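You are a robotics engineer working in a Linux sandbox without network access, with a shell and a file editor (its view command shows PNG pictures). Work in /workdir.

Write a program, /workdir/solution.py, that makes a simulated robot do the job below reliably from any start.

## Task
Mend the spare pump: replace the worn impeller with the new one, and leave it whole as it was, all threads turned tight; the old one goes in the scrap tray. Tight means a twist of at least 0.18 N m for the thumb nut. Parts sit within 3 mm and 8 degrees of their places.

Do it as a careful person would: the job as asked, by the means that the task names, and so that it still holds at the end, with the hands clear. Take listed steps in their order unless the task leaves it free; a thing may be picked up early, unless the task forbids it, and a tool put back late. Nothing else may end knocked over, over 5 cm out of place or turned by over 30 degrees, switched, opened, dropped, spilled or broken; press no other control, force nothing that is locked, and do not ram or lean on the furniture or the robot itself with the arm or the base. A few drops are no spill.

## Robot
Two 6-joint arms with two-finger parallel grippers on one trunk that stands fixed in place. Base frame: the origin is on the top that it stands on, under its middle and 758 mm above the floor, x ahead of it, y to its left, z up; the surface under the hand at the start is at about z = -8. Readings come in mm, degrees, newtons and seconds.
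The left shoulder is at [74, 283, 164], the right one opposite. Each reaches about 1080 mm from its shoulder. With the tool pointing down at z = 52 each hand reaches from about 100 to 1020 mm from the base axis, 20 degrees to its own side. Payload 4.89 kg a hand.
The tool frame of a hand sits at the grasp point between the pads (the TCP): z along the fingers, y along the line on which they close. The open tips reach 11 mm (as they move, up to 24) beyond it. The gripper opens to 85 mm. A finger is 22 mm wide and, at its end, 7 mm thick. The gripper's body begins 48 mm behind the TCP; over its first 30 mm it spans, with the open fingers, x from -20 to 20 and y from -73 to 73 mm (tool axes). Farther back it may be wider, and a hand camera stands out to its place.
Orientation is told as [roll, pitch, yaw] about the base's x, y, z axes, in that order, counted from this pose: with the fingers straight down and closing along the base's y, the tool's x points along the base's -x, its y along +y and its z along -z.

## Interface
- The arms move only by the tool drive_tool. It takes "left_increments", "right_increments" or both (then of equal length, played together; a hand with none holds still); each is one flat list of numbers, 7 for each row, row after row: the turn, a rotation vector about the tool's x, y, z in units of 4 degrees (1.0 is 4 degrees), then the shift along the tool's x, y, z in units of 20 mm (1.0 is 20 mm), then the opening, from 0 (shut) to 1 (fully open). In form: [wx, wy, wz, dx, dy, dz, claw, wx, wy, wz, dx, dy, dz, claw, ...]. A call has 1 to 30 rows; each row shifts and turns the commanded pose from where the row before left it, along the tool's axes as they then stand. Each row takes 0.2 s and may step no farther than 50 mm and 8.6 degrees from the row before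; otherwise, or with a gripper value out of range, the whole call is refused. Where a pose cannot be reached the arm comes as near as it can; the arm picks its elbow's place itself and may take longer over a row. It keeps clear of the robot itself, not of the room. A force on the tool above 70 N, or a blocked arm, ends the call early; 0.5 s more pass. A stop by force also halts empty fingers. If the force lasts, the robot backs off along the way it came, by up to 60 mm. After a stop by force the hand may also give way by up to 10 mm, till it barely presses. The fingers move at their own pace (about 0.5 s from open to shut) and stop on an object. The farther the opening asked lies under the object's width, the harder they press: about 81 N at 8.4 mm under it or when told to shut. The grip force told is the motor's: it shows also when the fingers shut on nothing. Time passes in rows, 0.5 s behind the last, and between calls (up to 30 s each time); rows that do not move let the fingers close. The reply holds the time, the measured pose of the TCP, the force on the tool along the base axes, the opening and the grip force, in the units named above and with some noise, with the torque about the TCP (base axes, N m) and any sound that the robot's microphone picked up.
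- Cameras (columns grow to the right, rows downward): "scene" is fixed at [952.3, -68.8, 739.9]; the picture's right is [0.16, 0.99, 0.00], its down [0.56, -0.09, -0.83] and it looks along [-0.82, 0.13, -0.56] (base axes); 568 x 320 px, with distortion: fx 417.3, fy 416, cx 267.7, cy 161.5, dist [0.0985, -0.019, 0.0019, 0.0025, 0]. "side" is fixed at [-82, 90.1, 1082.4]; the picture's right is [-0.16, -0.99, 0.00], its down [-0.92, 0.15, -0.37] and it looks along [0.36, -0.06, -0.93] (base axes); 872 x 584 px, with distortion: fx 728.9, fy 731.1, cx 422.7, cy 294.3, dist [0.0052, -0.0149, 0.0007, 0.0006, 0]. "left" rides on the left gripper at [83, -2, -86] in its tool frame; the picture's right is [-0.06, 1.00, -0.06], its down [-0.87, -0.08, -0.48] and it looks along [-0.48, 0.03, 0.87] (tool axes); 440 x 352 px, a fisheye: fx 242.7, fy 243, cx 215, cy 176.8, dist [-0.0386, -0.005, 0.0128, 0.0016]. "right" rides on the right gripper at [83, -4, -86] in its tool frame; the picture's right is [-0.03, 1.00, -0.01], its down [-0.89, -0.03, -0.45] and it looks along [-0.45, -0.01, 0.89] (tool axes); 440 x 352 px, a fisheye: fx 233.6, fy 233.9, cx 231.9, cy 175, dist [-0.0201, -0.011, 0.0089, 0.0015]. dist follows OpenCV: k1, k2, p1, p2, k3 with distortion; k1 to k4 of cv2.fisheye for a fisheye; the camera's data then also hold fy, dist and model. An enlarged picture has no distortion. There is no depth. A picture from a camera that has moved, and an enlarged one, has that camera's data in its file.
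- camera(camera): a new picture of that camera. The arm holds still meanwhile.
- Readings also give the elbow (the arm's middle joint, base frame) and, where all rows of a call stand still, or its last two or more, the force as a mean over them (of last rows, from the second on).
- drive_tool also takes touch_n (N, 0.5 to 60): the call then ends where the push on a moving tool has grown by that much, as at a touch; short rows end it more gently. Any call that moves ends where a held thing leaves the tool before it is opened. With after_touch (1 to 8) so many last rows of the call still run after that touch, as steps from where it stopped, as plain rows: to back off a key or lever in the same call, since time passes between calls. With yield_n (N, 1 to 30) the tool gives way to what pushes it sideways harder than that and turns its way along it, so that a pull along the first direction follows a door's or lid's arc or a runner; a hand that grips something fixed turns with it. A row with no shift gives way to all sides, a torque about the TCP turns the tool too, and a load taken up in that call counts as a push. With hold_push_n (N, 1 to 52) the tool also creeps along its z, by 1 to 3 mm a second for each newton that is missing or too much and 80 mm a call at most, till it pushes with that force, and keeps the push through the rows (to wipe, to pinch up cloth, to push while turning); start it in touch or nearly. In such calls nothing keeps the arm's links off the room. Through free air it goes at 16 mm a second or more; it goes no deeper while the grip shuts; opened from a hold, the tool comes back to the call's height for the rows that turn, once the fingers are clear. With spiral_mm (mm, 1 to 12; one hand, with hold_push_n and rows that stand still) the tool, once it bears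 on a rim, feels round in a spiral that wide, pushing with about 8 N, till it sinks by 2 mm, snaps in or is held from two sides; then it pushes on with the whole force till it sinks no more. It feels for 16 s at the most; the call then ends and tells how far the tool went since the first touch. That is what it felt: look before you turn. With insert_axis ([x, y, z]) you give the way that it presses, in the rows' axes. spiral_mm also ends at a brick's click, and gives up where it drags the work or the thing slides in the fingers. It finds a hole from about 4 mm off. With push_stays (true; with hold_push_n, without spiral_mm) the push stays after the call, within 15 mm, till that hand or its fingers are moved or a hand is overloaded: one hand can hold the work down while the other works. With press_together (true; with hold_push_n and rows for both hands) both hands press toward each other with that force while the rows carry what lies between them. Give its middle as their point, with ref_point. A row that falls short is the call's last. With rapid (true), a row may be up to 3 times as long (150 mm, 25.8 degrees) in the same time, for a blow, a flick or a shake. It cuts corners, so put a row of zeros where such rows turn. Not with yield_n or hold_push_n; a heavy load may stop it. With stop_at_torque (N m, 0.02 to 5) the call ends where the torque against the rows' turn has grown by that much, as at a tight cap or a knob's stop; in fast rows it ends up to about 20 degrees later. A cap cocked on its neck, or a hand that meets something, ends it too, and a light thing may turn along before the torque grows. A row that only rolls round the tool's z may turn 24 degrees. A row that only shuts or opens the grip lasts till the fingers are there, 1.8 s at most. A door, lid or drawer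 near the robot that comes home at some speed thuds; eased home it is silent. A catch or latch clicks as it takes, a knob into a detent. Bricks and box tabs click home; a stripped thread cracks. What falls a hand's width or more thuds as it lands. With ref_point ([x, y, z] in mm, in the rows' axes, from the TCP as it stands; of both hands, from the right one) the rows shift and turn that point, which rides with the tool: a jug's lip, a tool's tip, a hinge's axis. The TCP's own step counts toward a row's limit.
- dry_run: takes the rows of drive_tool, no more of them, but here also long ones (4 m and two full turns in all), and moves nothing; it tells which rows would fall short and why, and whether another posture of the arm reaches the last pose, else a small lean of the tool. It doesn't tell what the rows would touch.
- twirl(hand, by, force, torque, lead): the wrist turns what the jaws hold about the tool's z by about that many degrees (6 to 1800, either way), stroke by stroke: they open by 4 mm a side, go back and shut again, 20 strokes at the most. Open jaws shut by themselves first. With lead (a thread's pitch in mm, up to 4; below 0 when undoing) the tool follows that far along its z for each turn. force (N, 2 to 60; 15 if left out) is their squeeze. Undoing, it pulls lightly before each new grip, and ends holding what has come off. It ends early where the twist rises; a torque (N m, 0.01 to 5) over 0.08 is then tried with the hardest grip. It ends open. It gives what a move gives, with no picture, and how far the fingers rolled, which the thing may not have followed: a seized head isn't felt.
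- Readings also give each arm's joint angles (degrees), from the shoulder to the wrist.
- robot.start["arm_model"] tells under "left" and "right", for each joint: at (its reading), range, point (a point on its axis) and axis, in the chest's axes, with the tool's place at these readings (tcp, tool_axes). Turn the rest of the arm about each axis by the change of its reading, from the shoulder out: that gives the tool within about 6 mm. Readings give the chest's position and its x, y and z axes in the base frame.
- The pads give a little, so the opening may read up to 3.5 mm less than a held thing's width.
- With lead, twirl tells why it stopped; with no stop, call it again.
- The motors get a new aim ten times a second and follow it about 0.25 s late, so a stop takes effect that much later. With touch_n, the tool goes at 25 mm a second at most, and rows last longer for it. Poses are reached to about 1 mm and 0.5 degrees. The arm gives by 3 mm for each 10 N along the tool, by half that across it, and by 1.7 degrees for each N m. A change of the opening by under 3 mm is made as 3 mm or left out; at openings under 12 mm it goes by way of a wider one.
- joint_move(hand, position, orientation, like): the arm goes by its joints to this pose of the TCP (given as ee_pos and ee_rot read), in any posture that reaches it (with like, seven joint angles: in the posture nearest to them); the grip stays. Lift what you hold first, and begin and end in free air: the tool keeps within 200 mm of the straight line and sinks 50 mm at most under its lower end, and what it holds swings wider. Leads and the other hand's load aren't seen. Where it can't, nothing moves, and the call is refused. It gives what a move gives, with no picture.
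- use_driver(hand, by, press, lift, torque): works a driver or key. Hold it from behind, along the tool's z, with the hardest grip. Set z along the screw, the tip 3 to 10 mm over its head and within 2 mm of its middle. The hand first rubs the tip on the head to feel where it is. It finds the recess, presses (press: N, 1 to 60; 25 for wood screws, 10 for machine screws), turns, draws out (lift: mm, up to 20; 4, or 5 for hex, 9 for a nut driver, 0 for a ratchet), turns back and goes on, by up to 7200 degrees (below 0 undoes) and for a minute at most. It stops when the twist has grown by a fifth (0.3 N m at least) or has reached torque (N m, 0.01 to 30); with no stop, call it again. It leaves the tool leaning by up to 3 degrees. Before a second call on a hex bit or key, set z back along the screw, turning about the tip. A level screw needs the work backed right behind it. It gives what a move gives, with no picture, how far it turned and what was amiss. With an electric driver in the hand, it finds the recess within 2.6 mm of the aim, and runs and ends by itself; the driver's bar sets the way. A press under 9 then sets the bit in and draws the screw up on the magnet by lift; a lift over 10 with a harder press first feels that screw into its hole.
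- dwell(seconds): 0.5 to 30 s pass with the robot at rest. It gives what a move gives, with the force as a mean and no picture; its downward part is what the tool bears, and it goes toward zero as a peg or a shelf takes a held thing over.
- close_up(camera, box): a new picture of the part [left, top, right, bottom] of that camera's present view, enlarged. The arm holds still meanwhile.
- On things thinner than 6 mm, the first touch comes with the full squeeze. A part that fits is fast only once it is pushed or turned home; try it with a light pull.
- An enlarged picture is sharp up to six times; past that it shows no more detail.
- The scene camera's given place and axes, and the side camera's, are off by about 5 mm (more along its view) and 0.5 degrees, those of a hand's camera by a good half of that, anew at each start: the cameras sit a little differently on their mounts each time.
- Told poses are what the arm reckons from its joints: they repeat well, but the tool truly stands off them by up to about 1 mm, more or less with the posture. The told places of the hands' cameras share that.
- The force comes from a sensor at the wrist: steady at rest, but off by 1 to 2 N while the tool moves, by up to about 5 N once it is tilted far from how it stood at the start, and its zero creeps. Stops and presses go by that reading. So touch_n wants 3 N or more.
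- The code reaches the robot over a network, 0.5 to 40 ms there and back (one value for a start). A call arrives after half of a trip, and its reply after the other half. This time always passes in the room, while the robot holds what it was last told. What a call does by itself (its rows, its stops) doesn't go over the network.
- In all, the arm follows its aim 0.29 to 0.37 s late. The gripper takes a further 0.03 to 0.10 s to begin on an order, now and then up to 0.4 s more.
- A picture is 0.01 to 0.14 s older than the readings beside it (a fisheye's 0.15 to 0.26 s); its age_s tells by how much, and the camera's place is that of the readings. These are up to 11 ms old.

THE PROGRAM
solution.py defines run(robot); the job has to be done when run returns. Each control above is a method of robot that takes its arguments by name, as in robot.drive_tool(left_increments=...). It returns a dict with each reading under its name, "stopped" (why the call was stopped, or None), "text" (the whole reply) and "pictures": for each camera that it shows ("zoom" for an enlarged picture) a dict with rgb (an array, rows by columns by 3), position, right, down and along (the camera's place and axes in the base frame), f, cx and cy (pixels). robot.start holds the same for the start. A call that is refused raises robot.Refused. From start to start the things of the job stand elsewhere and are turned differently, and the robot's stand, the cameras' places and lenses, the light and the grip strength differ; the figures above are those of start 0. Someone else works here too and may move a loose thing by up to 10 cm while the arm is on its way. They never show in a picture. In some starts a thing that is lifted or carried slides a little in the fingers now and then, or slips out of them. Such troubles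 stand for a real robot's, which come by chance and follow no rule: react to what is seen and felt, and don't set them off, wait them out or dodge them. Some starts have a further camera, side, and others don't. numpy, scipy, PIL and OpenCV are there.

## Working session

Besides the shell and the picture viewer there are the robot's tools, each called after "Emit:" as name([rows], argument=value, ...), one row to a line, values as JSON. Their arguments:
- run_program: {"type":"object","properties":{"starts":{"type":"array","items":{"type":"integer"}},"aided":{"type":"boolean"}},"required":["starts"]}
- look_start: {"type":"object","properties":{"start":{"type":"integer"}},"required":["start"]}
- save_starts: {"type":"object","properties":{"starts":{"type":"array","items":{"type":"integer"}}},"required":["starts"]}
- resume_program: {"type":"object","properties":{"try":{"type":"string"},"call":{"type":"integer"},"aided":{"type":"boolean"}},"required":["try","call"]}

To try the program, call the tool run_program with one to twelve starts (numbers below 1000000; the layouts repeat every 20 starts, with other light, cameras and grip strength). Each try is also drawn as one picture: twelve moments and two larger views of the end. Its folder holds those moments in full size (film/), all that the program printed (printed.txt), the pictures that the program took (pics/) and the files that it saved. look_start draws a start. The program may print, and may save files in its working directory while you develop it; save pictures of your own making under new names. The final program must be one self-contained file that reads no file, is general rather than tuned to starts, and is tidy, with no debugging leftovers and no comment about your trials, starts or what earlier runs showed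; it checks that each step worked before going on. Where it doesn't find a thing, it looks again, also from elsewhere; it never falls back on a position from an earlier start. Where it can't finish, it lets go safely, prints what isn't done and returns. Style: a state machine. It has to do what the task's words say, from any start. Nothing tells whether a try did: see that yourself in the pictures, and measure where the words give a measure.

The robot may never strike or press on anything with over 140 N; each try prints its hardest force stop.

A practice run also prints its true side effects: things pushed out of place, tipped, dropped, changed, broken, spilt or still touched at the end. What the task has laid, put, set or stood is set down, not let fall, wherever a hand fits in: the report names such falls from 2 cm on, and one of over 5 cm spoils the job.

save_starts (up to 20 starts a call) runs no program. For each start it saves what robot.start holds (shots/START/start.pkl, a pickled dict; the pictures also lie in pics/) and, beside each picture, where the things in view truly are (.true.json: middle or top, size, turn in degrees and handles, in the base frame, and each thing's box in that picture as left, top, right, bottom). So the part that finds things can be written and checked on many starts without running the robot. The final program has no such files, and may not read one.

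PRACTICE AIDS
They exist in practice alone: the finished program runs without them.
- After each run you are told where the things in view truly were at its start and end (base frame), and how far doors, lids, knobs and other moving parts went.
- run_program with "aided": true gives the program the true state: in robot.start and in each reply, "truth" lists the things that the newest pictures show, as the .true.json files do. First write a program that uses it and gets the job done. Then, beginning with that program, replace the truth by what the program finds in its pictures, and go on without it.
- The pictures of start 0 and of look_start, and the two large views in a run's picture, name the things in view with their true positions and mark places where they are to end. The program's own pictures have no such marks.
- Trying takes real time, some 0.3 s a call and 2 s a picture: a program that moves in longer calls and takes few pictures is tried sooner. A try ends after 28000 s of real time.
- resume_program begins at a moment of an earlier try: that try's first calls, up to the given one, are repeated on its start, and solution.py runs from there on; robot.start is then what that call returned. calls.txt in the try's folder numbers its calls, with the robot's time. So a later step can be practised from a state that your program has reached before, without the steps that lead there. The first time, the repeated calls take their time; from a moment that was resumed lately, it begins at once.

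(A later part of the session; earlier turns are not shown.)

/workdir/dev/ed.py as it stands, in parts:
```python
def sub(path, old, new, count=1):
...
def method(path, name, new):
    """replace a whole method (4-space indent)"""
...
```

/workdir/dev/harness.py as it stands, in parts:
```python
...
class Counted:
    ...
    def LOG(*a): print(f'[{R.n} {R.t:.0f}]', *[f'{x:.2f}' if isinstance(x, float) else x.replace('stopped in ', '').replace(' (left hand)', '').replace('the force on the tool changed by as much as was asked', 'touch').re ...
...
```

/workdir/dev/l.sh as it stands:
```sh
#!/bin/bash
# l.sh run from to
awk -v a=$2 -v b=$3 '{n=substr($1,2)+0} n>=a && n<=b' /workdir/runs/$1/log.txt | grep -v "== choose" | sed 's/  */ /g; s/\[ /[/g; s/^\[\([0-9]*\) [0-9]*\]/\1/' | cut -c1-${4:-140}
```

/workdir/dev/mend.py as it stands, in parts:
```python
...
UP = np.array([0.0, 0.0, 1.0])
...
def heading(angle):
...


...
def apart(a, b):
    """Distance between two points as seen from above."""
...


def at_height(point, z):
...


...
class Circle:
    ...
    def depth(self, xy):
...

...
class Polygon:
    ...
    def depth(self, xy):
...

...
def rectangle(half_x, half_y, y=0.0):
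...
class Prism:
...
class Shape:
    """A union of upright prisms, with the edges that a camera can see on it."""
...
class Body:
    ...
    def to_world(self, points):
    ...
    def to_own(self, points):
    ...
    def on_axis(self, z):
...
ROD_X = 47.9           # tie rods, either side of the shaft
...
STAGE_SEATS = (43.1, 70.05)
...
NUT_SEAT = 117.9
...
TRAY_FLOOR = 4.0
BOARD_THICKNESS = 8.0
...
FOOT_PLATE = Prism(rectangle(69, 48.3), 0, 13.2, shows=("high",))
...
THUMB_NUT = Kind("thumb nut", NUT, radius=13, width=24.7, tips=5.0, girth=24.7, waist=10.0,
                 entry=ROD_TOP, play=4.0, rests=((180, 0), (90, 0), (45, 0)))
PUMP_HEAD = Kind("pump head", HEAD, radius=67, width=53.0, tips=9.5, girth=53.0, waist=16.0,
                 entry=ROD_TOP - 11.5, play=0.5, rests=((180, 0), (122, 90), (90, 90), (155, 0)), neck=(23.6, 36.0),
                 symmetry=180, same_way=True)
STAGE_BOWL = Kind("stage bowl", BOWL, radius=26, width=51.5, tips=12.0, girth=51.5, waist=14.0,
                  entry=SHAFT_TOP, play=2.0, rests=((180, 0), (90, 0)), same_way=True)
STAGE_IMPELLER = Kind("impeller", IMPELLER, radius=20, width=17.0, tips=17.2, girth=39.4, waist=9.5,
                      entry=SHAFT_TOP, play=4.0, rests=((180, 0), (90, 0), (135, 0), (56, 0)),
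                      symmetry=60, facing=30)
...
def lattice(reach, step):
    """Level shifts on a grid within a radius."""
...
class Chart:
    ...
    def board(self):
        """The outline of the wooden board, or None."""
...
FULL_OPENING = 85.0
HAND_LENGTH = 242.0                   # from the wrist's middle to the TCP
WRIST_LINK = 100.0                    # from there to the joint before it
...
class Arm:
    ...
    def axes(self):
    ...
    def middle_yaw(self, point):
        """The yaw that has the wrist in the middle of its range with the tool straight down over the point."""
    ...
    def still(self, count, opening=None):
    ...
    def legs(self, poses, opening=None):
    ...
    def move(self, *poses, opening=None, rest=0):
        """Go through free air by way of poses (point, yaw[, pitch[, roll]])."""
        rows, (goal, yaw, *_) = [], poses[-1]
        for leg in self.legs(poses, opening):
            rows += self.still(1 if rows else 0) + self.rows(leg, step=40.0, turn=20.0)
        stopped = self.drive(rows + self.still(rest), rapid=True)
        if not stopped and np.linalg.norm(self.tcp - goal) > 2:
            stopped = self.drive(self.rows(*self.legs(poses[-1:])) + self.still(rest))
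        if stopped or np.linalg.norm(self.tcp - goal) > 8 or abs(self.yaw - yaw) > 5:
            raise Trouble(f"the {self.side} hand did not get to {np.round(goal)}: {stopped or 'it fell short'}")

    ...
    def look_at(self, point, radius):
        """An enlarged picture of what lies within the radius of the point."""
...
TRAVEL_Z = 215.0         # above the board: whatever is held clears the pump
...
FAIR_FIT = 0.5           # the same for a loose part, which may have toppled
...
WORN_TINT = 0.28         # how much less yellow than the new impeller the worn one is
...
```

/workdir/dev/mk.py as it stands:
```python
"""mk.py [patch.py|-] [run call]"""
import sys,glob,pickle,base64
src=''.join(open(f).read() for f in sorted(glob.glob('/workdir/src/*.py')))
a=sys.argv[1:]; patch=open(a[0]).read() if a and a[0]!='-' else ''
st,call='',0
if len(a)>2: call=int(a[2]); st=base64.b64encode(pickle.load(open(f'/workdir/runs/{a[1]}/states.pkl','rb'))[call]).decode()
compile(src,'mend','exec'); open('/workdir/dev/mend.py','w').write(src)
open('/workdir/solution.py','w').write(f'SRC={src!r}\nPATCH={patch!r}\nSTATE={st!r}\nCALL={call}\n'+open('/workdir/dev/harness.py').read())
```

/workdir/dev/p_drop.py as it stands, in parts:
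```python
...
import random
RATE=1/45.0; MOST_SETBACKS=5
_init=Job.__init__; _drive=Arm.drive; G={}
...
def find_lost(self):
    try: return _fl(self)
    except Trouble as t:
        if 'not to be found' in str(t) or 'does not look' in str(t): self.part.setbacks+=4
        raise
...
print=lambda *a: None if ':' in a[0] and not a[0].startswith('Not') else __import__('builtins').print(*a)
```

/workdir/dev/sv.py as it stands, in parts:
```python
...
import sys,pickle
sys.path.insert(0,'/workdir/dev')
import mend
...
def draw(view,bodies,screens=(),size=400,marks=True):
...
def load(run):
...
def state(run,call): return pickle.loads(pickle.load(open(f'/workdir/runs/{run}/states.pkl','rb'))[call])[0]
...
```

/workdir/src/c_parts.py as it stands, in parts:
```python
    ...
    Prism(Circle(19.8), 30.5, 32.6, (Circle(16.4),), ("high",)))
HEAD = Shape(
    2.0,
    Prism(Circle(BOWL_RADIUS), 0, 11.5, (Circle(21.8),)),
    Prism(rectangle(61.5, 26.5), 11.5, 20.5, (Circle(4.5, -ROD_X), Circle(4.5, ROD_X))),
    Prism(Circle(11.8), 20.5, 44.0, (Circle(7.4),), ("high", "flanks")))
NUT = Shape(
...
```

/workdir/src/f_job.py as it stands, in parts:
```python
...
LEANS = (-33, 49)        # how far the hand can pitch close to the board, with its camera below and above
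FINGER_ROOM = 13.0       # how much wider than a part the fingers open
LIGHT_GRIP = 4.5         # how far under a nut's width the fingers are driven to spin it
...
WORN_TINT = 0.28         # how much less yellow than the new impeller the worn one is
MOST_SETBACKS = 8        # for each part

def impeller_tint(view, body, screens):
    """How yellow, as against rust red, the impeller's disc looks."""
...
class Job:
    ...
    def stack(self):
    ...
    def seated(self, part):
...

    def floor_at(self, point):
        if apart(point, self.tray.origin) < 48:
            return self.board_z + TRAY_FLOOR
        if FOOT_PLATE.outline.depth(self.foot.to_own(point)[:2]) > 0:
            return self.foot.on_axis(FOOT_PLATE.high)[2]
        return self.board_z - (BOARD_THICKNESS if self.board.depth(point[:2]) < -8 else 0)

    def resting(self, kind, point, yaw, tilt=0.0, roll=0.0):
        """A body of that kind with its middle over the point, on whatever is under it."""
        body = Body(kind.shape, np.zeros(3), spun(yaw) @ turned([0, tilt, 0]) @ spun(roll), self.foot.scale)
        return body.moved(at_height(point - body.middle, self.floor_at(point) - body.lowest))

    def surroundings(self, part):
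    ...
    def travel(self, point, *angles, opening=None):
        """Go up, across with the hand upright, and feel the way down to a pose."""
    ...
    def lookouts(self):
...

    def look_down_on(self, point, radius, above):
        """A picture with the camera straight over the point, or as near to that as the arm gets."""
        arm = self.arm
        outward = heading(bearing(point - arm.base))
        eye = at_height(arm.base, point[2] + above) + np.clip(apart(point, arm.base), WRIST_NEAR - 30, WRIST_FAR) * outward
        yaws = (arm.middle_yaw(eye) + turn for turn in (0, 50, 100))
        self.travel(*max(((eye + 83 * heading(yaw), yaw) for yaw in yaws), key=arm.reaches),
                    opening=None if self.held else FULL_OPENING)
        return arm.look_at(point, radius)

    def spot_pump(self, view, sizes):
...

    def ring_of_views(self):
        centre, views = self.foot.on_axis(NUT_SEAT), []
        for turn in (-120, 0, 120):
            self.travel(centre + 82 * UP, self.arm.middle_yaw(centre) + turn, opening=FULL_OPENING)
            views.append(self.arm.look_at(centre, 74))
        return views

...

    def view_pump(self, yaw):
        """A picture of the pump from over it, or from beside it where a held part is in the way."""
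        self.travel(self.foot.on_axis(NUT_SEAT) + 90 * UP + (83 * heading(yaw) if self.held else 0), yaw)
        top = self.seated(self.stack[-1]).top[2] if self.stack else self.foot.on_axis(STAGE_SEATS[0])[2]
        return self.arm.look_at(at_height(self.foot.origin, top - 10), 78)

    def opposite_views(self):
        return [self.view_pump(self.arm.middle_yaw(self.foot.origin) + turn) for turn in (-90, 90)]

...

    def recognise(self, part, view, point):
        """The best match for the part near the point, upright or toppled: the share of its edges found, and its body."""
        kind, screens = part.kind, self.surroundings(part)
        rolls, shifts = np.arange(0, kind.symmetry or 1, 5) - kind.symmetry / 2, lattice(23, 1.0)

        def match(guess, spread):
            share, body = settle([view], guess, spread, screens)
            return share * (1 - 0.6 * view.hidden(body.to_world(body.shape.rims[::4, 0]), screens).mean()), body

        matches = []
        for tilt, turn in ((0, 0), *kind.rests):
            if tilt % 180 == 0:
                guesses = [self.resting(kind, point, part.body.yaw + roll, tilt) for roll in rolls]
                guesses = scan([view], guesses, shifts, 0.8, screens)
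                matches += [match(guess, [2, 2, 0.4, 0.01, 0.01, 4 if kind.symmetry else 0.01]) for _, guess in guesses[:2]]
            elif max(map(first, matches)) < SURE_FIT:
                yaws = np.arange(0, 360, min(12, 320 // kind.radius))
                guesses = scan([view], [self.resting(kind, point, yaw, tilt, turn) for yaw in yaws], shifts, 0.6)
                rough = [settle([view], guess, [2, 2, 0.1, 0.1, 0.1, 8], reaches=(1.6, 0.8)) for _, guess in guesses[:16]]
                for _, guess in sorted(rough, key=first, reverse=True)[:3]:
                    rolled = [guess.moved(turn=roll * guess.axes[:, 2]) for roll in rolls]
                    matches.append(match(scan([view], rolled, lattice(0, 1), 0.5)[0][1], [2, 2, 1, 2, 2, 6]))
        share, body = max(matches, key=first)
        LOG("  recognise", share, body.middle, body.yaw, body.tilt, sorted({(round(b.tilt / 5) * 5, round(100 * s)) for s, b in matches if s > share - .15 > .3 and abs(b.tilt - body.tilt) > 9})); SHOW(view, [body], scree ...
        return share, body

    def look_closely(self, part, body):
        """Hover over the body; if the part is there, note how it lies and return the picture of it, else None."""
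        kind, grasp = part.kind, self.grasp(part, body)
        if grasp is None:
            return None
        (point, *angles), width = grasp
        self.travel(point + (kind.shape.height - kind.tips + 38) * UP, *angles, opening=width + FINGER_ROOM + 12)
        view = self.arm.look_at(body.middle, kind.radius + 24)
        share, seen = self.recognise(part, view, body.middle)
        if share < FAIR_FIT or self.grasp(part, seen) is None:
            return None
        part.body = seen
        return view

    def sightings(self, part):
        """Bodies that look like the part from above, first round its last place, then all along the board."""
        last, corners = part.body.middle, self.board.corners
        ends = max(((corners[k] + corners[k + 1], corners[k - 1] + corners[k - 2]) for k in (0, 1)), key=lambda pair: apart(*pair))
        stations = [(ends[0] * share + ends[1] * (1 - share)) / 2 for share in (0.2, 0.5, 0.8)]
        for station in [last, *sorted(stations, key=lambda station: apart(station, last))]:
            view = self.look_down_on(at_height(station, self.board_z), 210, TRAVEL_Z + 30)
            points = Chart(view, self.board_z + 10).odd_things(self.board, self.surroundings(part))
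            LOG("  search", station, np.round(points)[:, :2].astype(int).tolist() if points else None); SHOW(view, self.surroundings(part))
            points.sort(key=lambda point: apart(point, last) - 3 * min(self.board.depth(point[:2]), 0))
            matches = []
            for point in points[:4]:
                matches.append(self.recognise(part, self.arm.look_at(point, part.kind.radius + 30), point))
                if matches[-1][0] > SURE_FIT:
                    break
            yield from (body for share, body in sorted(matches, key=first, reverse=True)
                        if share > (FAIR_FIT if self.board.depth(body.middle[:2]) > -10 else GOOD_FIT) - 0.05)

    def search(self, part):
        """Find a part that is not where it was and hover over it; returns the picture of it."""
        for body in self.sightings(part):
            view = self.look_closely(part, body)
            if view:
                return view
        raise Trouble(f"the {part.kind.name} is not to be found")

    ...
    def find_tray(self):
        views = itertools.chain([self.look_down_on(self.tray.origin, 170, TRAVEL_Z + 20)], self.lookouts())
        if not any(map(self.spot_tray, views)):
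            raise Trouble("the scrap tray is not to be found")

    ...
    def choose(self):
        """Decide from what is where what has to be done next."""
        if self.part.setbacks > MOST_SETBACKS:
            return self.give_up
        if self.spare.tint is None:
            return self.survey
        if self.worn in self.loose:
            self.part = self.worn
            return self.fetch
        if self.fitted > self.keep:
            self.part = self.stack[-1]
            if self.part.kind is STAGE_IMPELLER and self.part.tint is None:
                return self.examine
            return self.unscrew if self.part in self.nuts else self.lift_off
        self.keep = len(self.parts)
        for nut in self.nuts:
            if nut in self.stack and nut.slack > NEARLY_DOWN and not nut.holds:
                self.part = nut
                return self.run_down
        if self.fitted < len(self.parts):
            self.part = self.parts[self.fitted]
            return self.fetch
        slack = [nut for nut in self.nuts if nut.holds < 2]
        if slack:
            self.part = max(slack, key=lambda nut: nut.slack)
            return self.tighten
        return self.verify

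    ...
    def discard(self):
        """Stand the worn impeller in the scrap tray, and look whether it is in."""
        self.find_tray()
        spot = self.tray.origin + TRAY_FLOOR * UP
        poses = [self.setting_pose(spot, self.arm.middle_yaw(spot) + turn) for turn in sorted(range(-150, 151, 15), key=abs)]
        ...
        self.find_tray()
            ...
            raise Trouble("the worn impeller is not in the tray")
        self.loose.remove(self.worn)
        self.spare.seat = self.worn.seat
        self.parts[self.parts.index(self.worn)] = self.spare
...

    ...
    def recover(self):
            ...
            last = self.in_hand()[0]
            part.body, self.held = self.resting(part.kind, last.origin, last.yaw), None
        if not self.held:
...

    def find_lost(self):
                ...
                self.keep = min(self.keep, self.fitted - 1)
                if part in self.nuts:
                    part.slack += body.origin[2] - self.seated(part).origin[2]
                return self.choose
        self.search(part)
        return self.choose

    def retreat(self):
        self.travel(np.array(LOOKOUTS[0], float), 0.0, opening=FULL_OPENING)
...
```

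```bash
cd /workdir && dev/l.sh 028_start40 333 340 120; python3 dev/tl.py 028_start40 nut 2 400 331 340; dev/l.sh 028_start47 290 302 130; python3 dev/tl.py 028_start47 bowl 2 400 288 300;  dev/l.sh 028_start47 170 192 100 | grep "==\|put"; python3 dev/sv.py 4 330 028_start40 336 028_start47 295 296
```

```text
334 == find_lost thumb nut
336 pump 6 0.83 [-0.05 -0.25 0.07] -0.10
336 on pump 0.24 [-0.35 0.24 -0. ] -0.00
336 askew 0.34 [1.42 3.41 -4.9 ] 0.49
338 search [266.41 111.78 22.94] [[60, 15], [377, -139]]
339 recognise 0.16 [51.86 -6.39 4.64] -5.62 89.83 []
340 recognise 0.29 [397.18 -153.34 3.86] 18.63 44.54 []

291 == find_lost stage bowl
293 pump 3 0.78 [0.04 -0.4 0.04] 0.03
293 on pump 0.30 [0.01 -0.15 -0.01] 0.00
293 askew 0.40 [-0.14 1.18 -0.62] 5.57
295 search [270.31 -223.69 20.38] [[433, -377], [445, -231], [347, -216], [204, -316], [465, -93], [252, -224], [66, -473], [435, 
296 recognise 0.40 [252.16 -203.03 31.3 ] 84.61 91.58 []
297 recognise 0.42 [333.05 -225.66 31.41] 72.27 90.44 []
298 recognise 0.41 [192.21 -332.98 35.1 ] -84.64 89.83 []
299 recognise 0.18 [455.32 -96.33 23.26] -33.39 89.94 []
301 search [252.88 -236.97] [[433, -375], [342, -216], [444, -230], [54, -439], [205, -316], [252, -224], [435, -102], [464, -101]
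302 recognise 0.37 [251.14 -214.83 31.26] 93.62 90.23 []
288 fit_on 337,-216,27 t155 y-30
179 == fetch impeller
185 == discard impeller
192 put [203.83 -313.11 8.39] -0.39 0.26 [-68.7 0. 0. ]
```

View /workdir/pics/v.png

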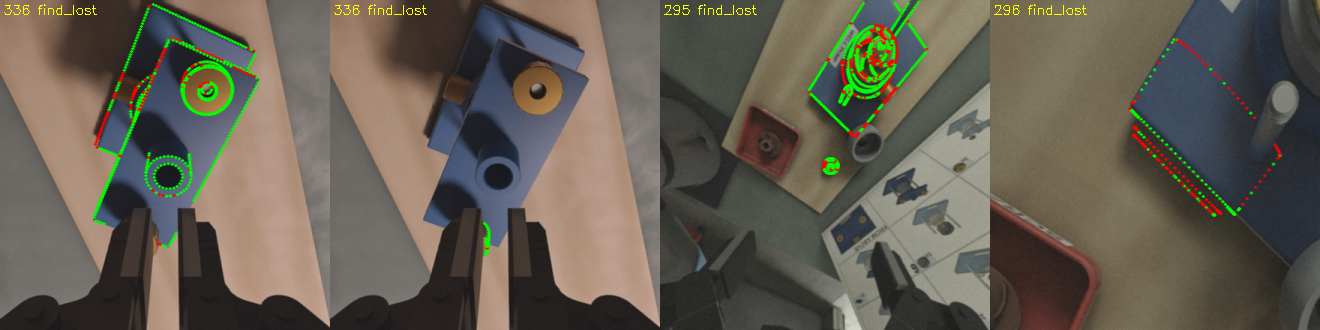

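```bash
cd /workdir && cat > /tmp/e5.py <<'EOF'
import sys; sys.path.insert(0,'/workdir/dev')
from ed import *
sub('e_arm','''        rows, (goal, yaw, *_) = [], poses[-1]
        for leg in self.legs(poses, opening):
            rows += self.still(1 if rows else 0) + self.rows(leg, step=40.0, turn=20.0)
''','''        goal, yaw = poses[-1][:2]
        pausing = [pose for pose in poses for _ in range(2)][:-1]
        rows = self.rows(*self.legs(pausing, opening), step=40.0, turn=20.0)
''')
sub('f_job','''        self.travel(*max(((eye + 83 * heading(yaw), yaw) for yaw in yaws), key=arm.reaches),
                    opening=None if self.held else FULL_OPENING)
        return arm.look_at(point, radius)
''','''        return self.look_from(max(((eye + CAMERA_OFFSET * heading(yaw), yaw) for yaw in yaws), key=arm.reaches), point, radius)
''')
sub('f_job','''    def look_down_on(self''','''    def look_from(self, pose, point, radius):
        self.travel(*pose, opening=None if self.held else FULL_OPENING)
        return self.arm.look_at(point, radius)

    def look_down_on(self''')
sub('e_arm','HAND_LENGTH = 242.0 ','CAMERA_OFFSET = 83.0                  # from the tool\'s axis\nHAND_LENGTH = 242.0 ')
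method('f_job','ring_of_views','''
    def ring_of_views(self):
        centre = self.foot.on_axis(NUT_SEAT)
        return [self.look_from((centre + 82 * UP, self.arm.middle_yaw(centre) + turn), centre, 74) for turn in (-120, 0, 120)]
''')
method('f_job','view_pump','''
    def view_pump(self, yaw):
        """A picture of the pump from over it, or from beside it where the held head is in the way."""
        aside = CAMERA_OFFSET if self.held and self.part.kind is PUMP_HEAD else 0
        top = self.seated(self.stack[-1]).top[2] if self.stack else self.foot.on_axis(STAGE_SEATS[0])[2]
        return self.look_from((self.foot.on_axis(NUT_SEAT) + 90 * UP + aside * heading(yaw), yaw),
                              at_height(self.foot.origin, top - 10), 78)
''')
sub('f_job','''        views = itertools.chain([self.look_down_on(self.tray.origin, 170, TRAVEL_Z + 20)], self.lookouts())
''','''        last = self.tray.origin
        views = itertools.chain([self.look_from((last + TRAVEL_Z * UP, self.arm.middle_yaw(last)), last, 170)], self.lookouts())
''')
# what is under a point
method('f_job','floor_at','''
    def floor_at(self, point):
        """The height of the first surface under the point."""
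        if apart(point, self.tray.origin) < 48:
            return self.board_z + TRAY_FLOOR
        plates = [(self.seated(part), HEAD_PLATE) for part in self.stack if part.kind is PUMP_HEAD]
        for body, plate in (*plates, (self.foot, FOOT_PLATE)):
            own = body.to_own(point)
            if plate.outline.depth(own[:2]) > 0 and own[2] > plate.low - 1:
                return body.on_axis(plate.high)[2]
        return self.board_z - (BOARD_THICKNESS if self.board.depth(point[:2]) < -8 else 0)
''')
sub('c_parts','''HEAD = Shape(
    2.0,''','''HEAD_PLATE = Prism(rectangle(61.5, 26.5), 11.5, 20.5, (Circle(4.5, -ROD_X), Circle(4.5, ROD_X)))
HEAD = Shape(
    2.0,''')
sub('c_parts','''    Prism(rectangle(61.5, 26.5), 11.5, 20.5, (Circle(4.5, -ROD_X), Circle(4.5, ROD_X))),
''','''    HEAD_PLATE,
''')
sub('f_job','self.resting(part.kind, last.origin, last.yaw)','self.resting(part.kind, at_height(last.origin, self.board_z), last.yaw)')
sub('f_job','''        last, corners = part.body.middle, self.board.corners
''','''        if part in self.nuts:
            for point in self.foot.to_world([(x, 0, NUT_SEAT + 8) for x in (-30, 30)]):
                share, body = self.recognise(part, self.look_down_on(point, 40, 90), point)
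                if share > FAIR_FIT:
                    yield body
        last, corners = part.body.middle, self.board.corners
''')
sub('f_job','''"""Bodies that look like the part from above, first round its last place, then all along the board."""''','''"""Bodies that look like the part from above: on the pump's head, round its last place, then all along the board."""''')
# thorough search
sub('f_job','def recognise(self, part, view, point):','def recognise(self, part, view, point, leans=()):')
sub('f_job','''upright or toppled: the share of its edges found, and its body."""''','''upright, toppled or propped at one of the leans.

        Returns the share of its edges that was found, and its body.
        """''')
sub('f_job','for tilt, turn in ((0, 0), *kind.rests):','for tilt, turn in ((0, 0), *kind.rests, *itertools.product(leans, {turn for _, turn in kind.rests})):')
sub('f_job','''lattice(0, 1), 0.5)[0][1], [2, 2, 1, 2, 2, 6]))
        share, body = max(matches, key=first)
''','''lattice(0, 1), 0.5)[0][1], [2, 2, 1, 2 + sway, 2 + sway, 6]))
        share, body = max(matches, key=first)
        if kind is STAGE_IMPELLER and self.worn and share > FAIR_FIT:
            rusty = impeller_tint(view, body, screens) < self.worn.tint + 0.6 * WORN_TINT; LOG("  rusty", rusty, impeller_tint(view, body, screens) - self.worn.tint)
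            share *= rusty == (part is self.worn)
''')
sub('f_job','''                yaws = np.arange(0, 360, min(12, 320 // kind.radius))
''','''                yaws, sway = np.arange(0, 360, min(12, 320 // kind.radius)), 5 if tilt in leans else 0.1
''')
sub('f_job','[2, 2, 0.1, 0.1, 0.1, 8], reaches','[2, 2, 0.1, sway, sway, 8], reaches')
sub('f_job','share, seen = self.recognise(part, view, body.middle)','share, seen = self.recognise(part, view, body.middle, [body.tilt] if 5 < body.tilt < 175 else [])')
sub('f_job','def sightings(self, part):','def sightings(self, part, tries, leans):')
sub('f_job','for point in points[:4]:','for point in points[:tries]:')
sub('f_job','part.kind.radius + 30), point))','part.kind.radius + 30), point, leans))')
sub('f_job','for body in self.sightings(part):','for body in itertools.chain(self.sightings(part, 6, ()), self.sightings(part, 4, PROPPED)):')
sub('f_job','FINGER_ROOM = 13.0 ','PROPPED = (14, 30, 70, 110, 150, 166)  # tilts at which a part that leans on something is looked for\nFINGER_ROOM = 13.0 ')
sub('f_job','MOST_SETBACKS = 8  ','MOST_SETBACKS = 10 ')
# the worn one stays known
sub('f_job','''        self.loose.remove(self.worn)
''','''        self.worn.body = body
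''')
sub('f_job','if self.worn in self.loose:','if self.worn in self.loose and self.worn in self.parts:')
EOF
python3 /tmp/e5.py && sed -i 's/MOST_SETBACKS=5/pass/; s/self.part.setbacks+=4/self.part.setbacks+=12/' dev/p_drop.py && python3 dev/mk.py dev/p_drop.py && cat > /tmp/t.py <<'EOF'
import sys,time; sys.path.insert(0,'/workdir/dev')
from sv import *
mend.LOG=lambda *a:None; mend.SHOW=lambda *a:None
ims=[]
def test(run,st,calls,leans):
    job=state(run,st); K={k.name:k for k in (THUMB_NUT,PUMP_HEAD,STAGE_BOWL,STAGE_IMPELLER)}
    for p in [*job.parts,job.spare,*job.loose]: p.kind=K[p.kind.name]
    for n,s,v,b,sc in load(run):
        if n in calls and len(b)==1:
            d=v.axes[:,2]+v.axes[:,:2]@((v.size/2-v.centre)/v.focal); p=v.eye+d*(job.board_z+10-v.eye[2])/d[2]
            t=time.time(); sh,body=job.recognise(job.part,v,p,leans); print(run,n,p.round(),round(sh,2),body.middle,round(body.tilt),round(time.time()-t)); ims.append(draw(v,[body],sc,260))
test('028_start47',291,(296,297,298,299),PROPPED)
test('027_start18',209,range(212,219),())
cv2.imwrite('/workdir/pics/v.png',np.vstack([np.hstack([cv2.resize(i,(260,260)) for i in (ims+[ims[0]*0]*3)[k:k+4]]) for k in range(0,len(ims),4)]))
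EOF
dev/l.sh 027_start18 208 219 140; python3 /tmp/t.py
```

```text
209 == find_lost pump head
211 pump 4 0.79 [-0.75 -0.37 0.05] -0.68
215 pump 4 0.83 [-0.18 -0.16 0.11] 0.14
215 on pump 0.17 [-0.01 0.11 0. ] 2.33
215 askew 0.25 [-0.94 -1.94 5.75] 5.12
217 search [315.1 129.02 25.42] [[456, 164], [504, -32], [262, -175], [478, -29]]
218 recognise 0.29 [457.26 141.84 17.41] 167.31 0.00 []
219 recognise 0.27 [259.16 -156.84 29.41] -177.44 0.00 []
028_start47 296 [ 240. -220.   14.] 0.37 [ 254.85 -216.3    31.3 ] 90 8
028_start47 297 [ 343. -209.   14.] 0.74 [ 337.71 -215.75   28.17] 155 7
028_start47 298 [ 187. -315.   14.] 0.51 [ 195.24 -337.41   39.22] 68 8
028_start47 299 [434. -91.  14.] 0.37 [444.5  -83.77  25.37] 113 8
027_start18 215 [291.  97.  11.] 0.21 [291.15  96.9   42.86] 91 11
027_start18 218 [447. 186.  11.] 0.28 [446.32 165.48  20.64] 90 11
```

```bash
cd /workdir && ls . src dev && wc -l src/* && cat /tmp/t.py
```

```text
.:
dev
pics
runs
shots
show_truth.py
solution.py
src
start0

dev:
base.py
drops.sh
e1.py
e2.py
e3.py
e4.py
e5.py
e6.py
ed.py
final.py
geo.pkl
harness.py
keep.txt
l.sh
lg.sh
mend.py
mk.py
p.sh
p_drop.py
p_dry.py
p_few.py
p_flip.py
p_nut.py
p_pop.py
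p_seat.py
p_stuck.py
p_torque.py
place.py
pumps.pkl
rec.py
rt.py
s1.py
s2.py
s3.py
s4.py
s5.py
s6.py
s7.py
s8.py
sheet.py
src_v1
src_v2
src_v3
sv.py
tint.py
tl.py
tr.py
v0.py
v1.py
v2.py
vis.py
w.sh

src:
a_head.py
b_geometry.py
c_parts.py
d_vision.py
d_vision2.py
e_arm.py
f_job.py
g_run.py
   16 src/a_head.py
  244 src/b_geometry.py
  122 src/c_parts.py
  177 src/d_vision.py
   70 src/d_vision2.py
  183 src/e_arm.py
  933 src/f_job.py
    7 src/g_run.py
 1752 total
import sys,time; sys.path.insert(0,'/workdir/dev')
from sv import *
mend.LOG=lambda *a:None; mend.SHOW=lambda *a:None
ims=[]
def test(run,st,calls,leans):
    job=state(run,st); K={k.name:k for k in (THUMB_NUT,PUMP_HEAD,STAGE_BOWL,STAGE_IMPELLER)}
    for p in [*job.parts,job.spare,*job.loose]: p.kind=K[p.kind.name]
    for n,s,v,b,sc in load(run):
        if n in calls and len(b)==1:
            d=v.axes[:,2]+v.axes[:,:2]@((v.size/2-v.centre)/v.focal); p=v.eye+d*(job.board_z+10-v.eye[2])/d[2]
            t=time.time(); sh,body=job.recognise(job.part,v,p,leans); print(run,n,p.round(),round(sh,2),body.middle,round(body.tilt),round(time.time()-t)); ims.append(draw(v,[body],sc,260))
test('028_start47',291,(296,297,298,299),PROPPED)
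test('027_start18',209,range(212,219),())
cv2.imwrite('/workdir/pics/v.png',np.vstack([np.hstack([cv2.resize(i,(260,260)) for i in (ims+[ims[0]*0]*3)[k:k+4]]) for k in range(0,len(ims),4)]))
```

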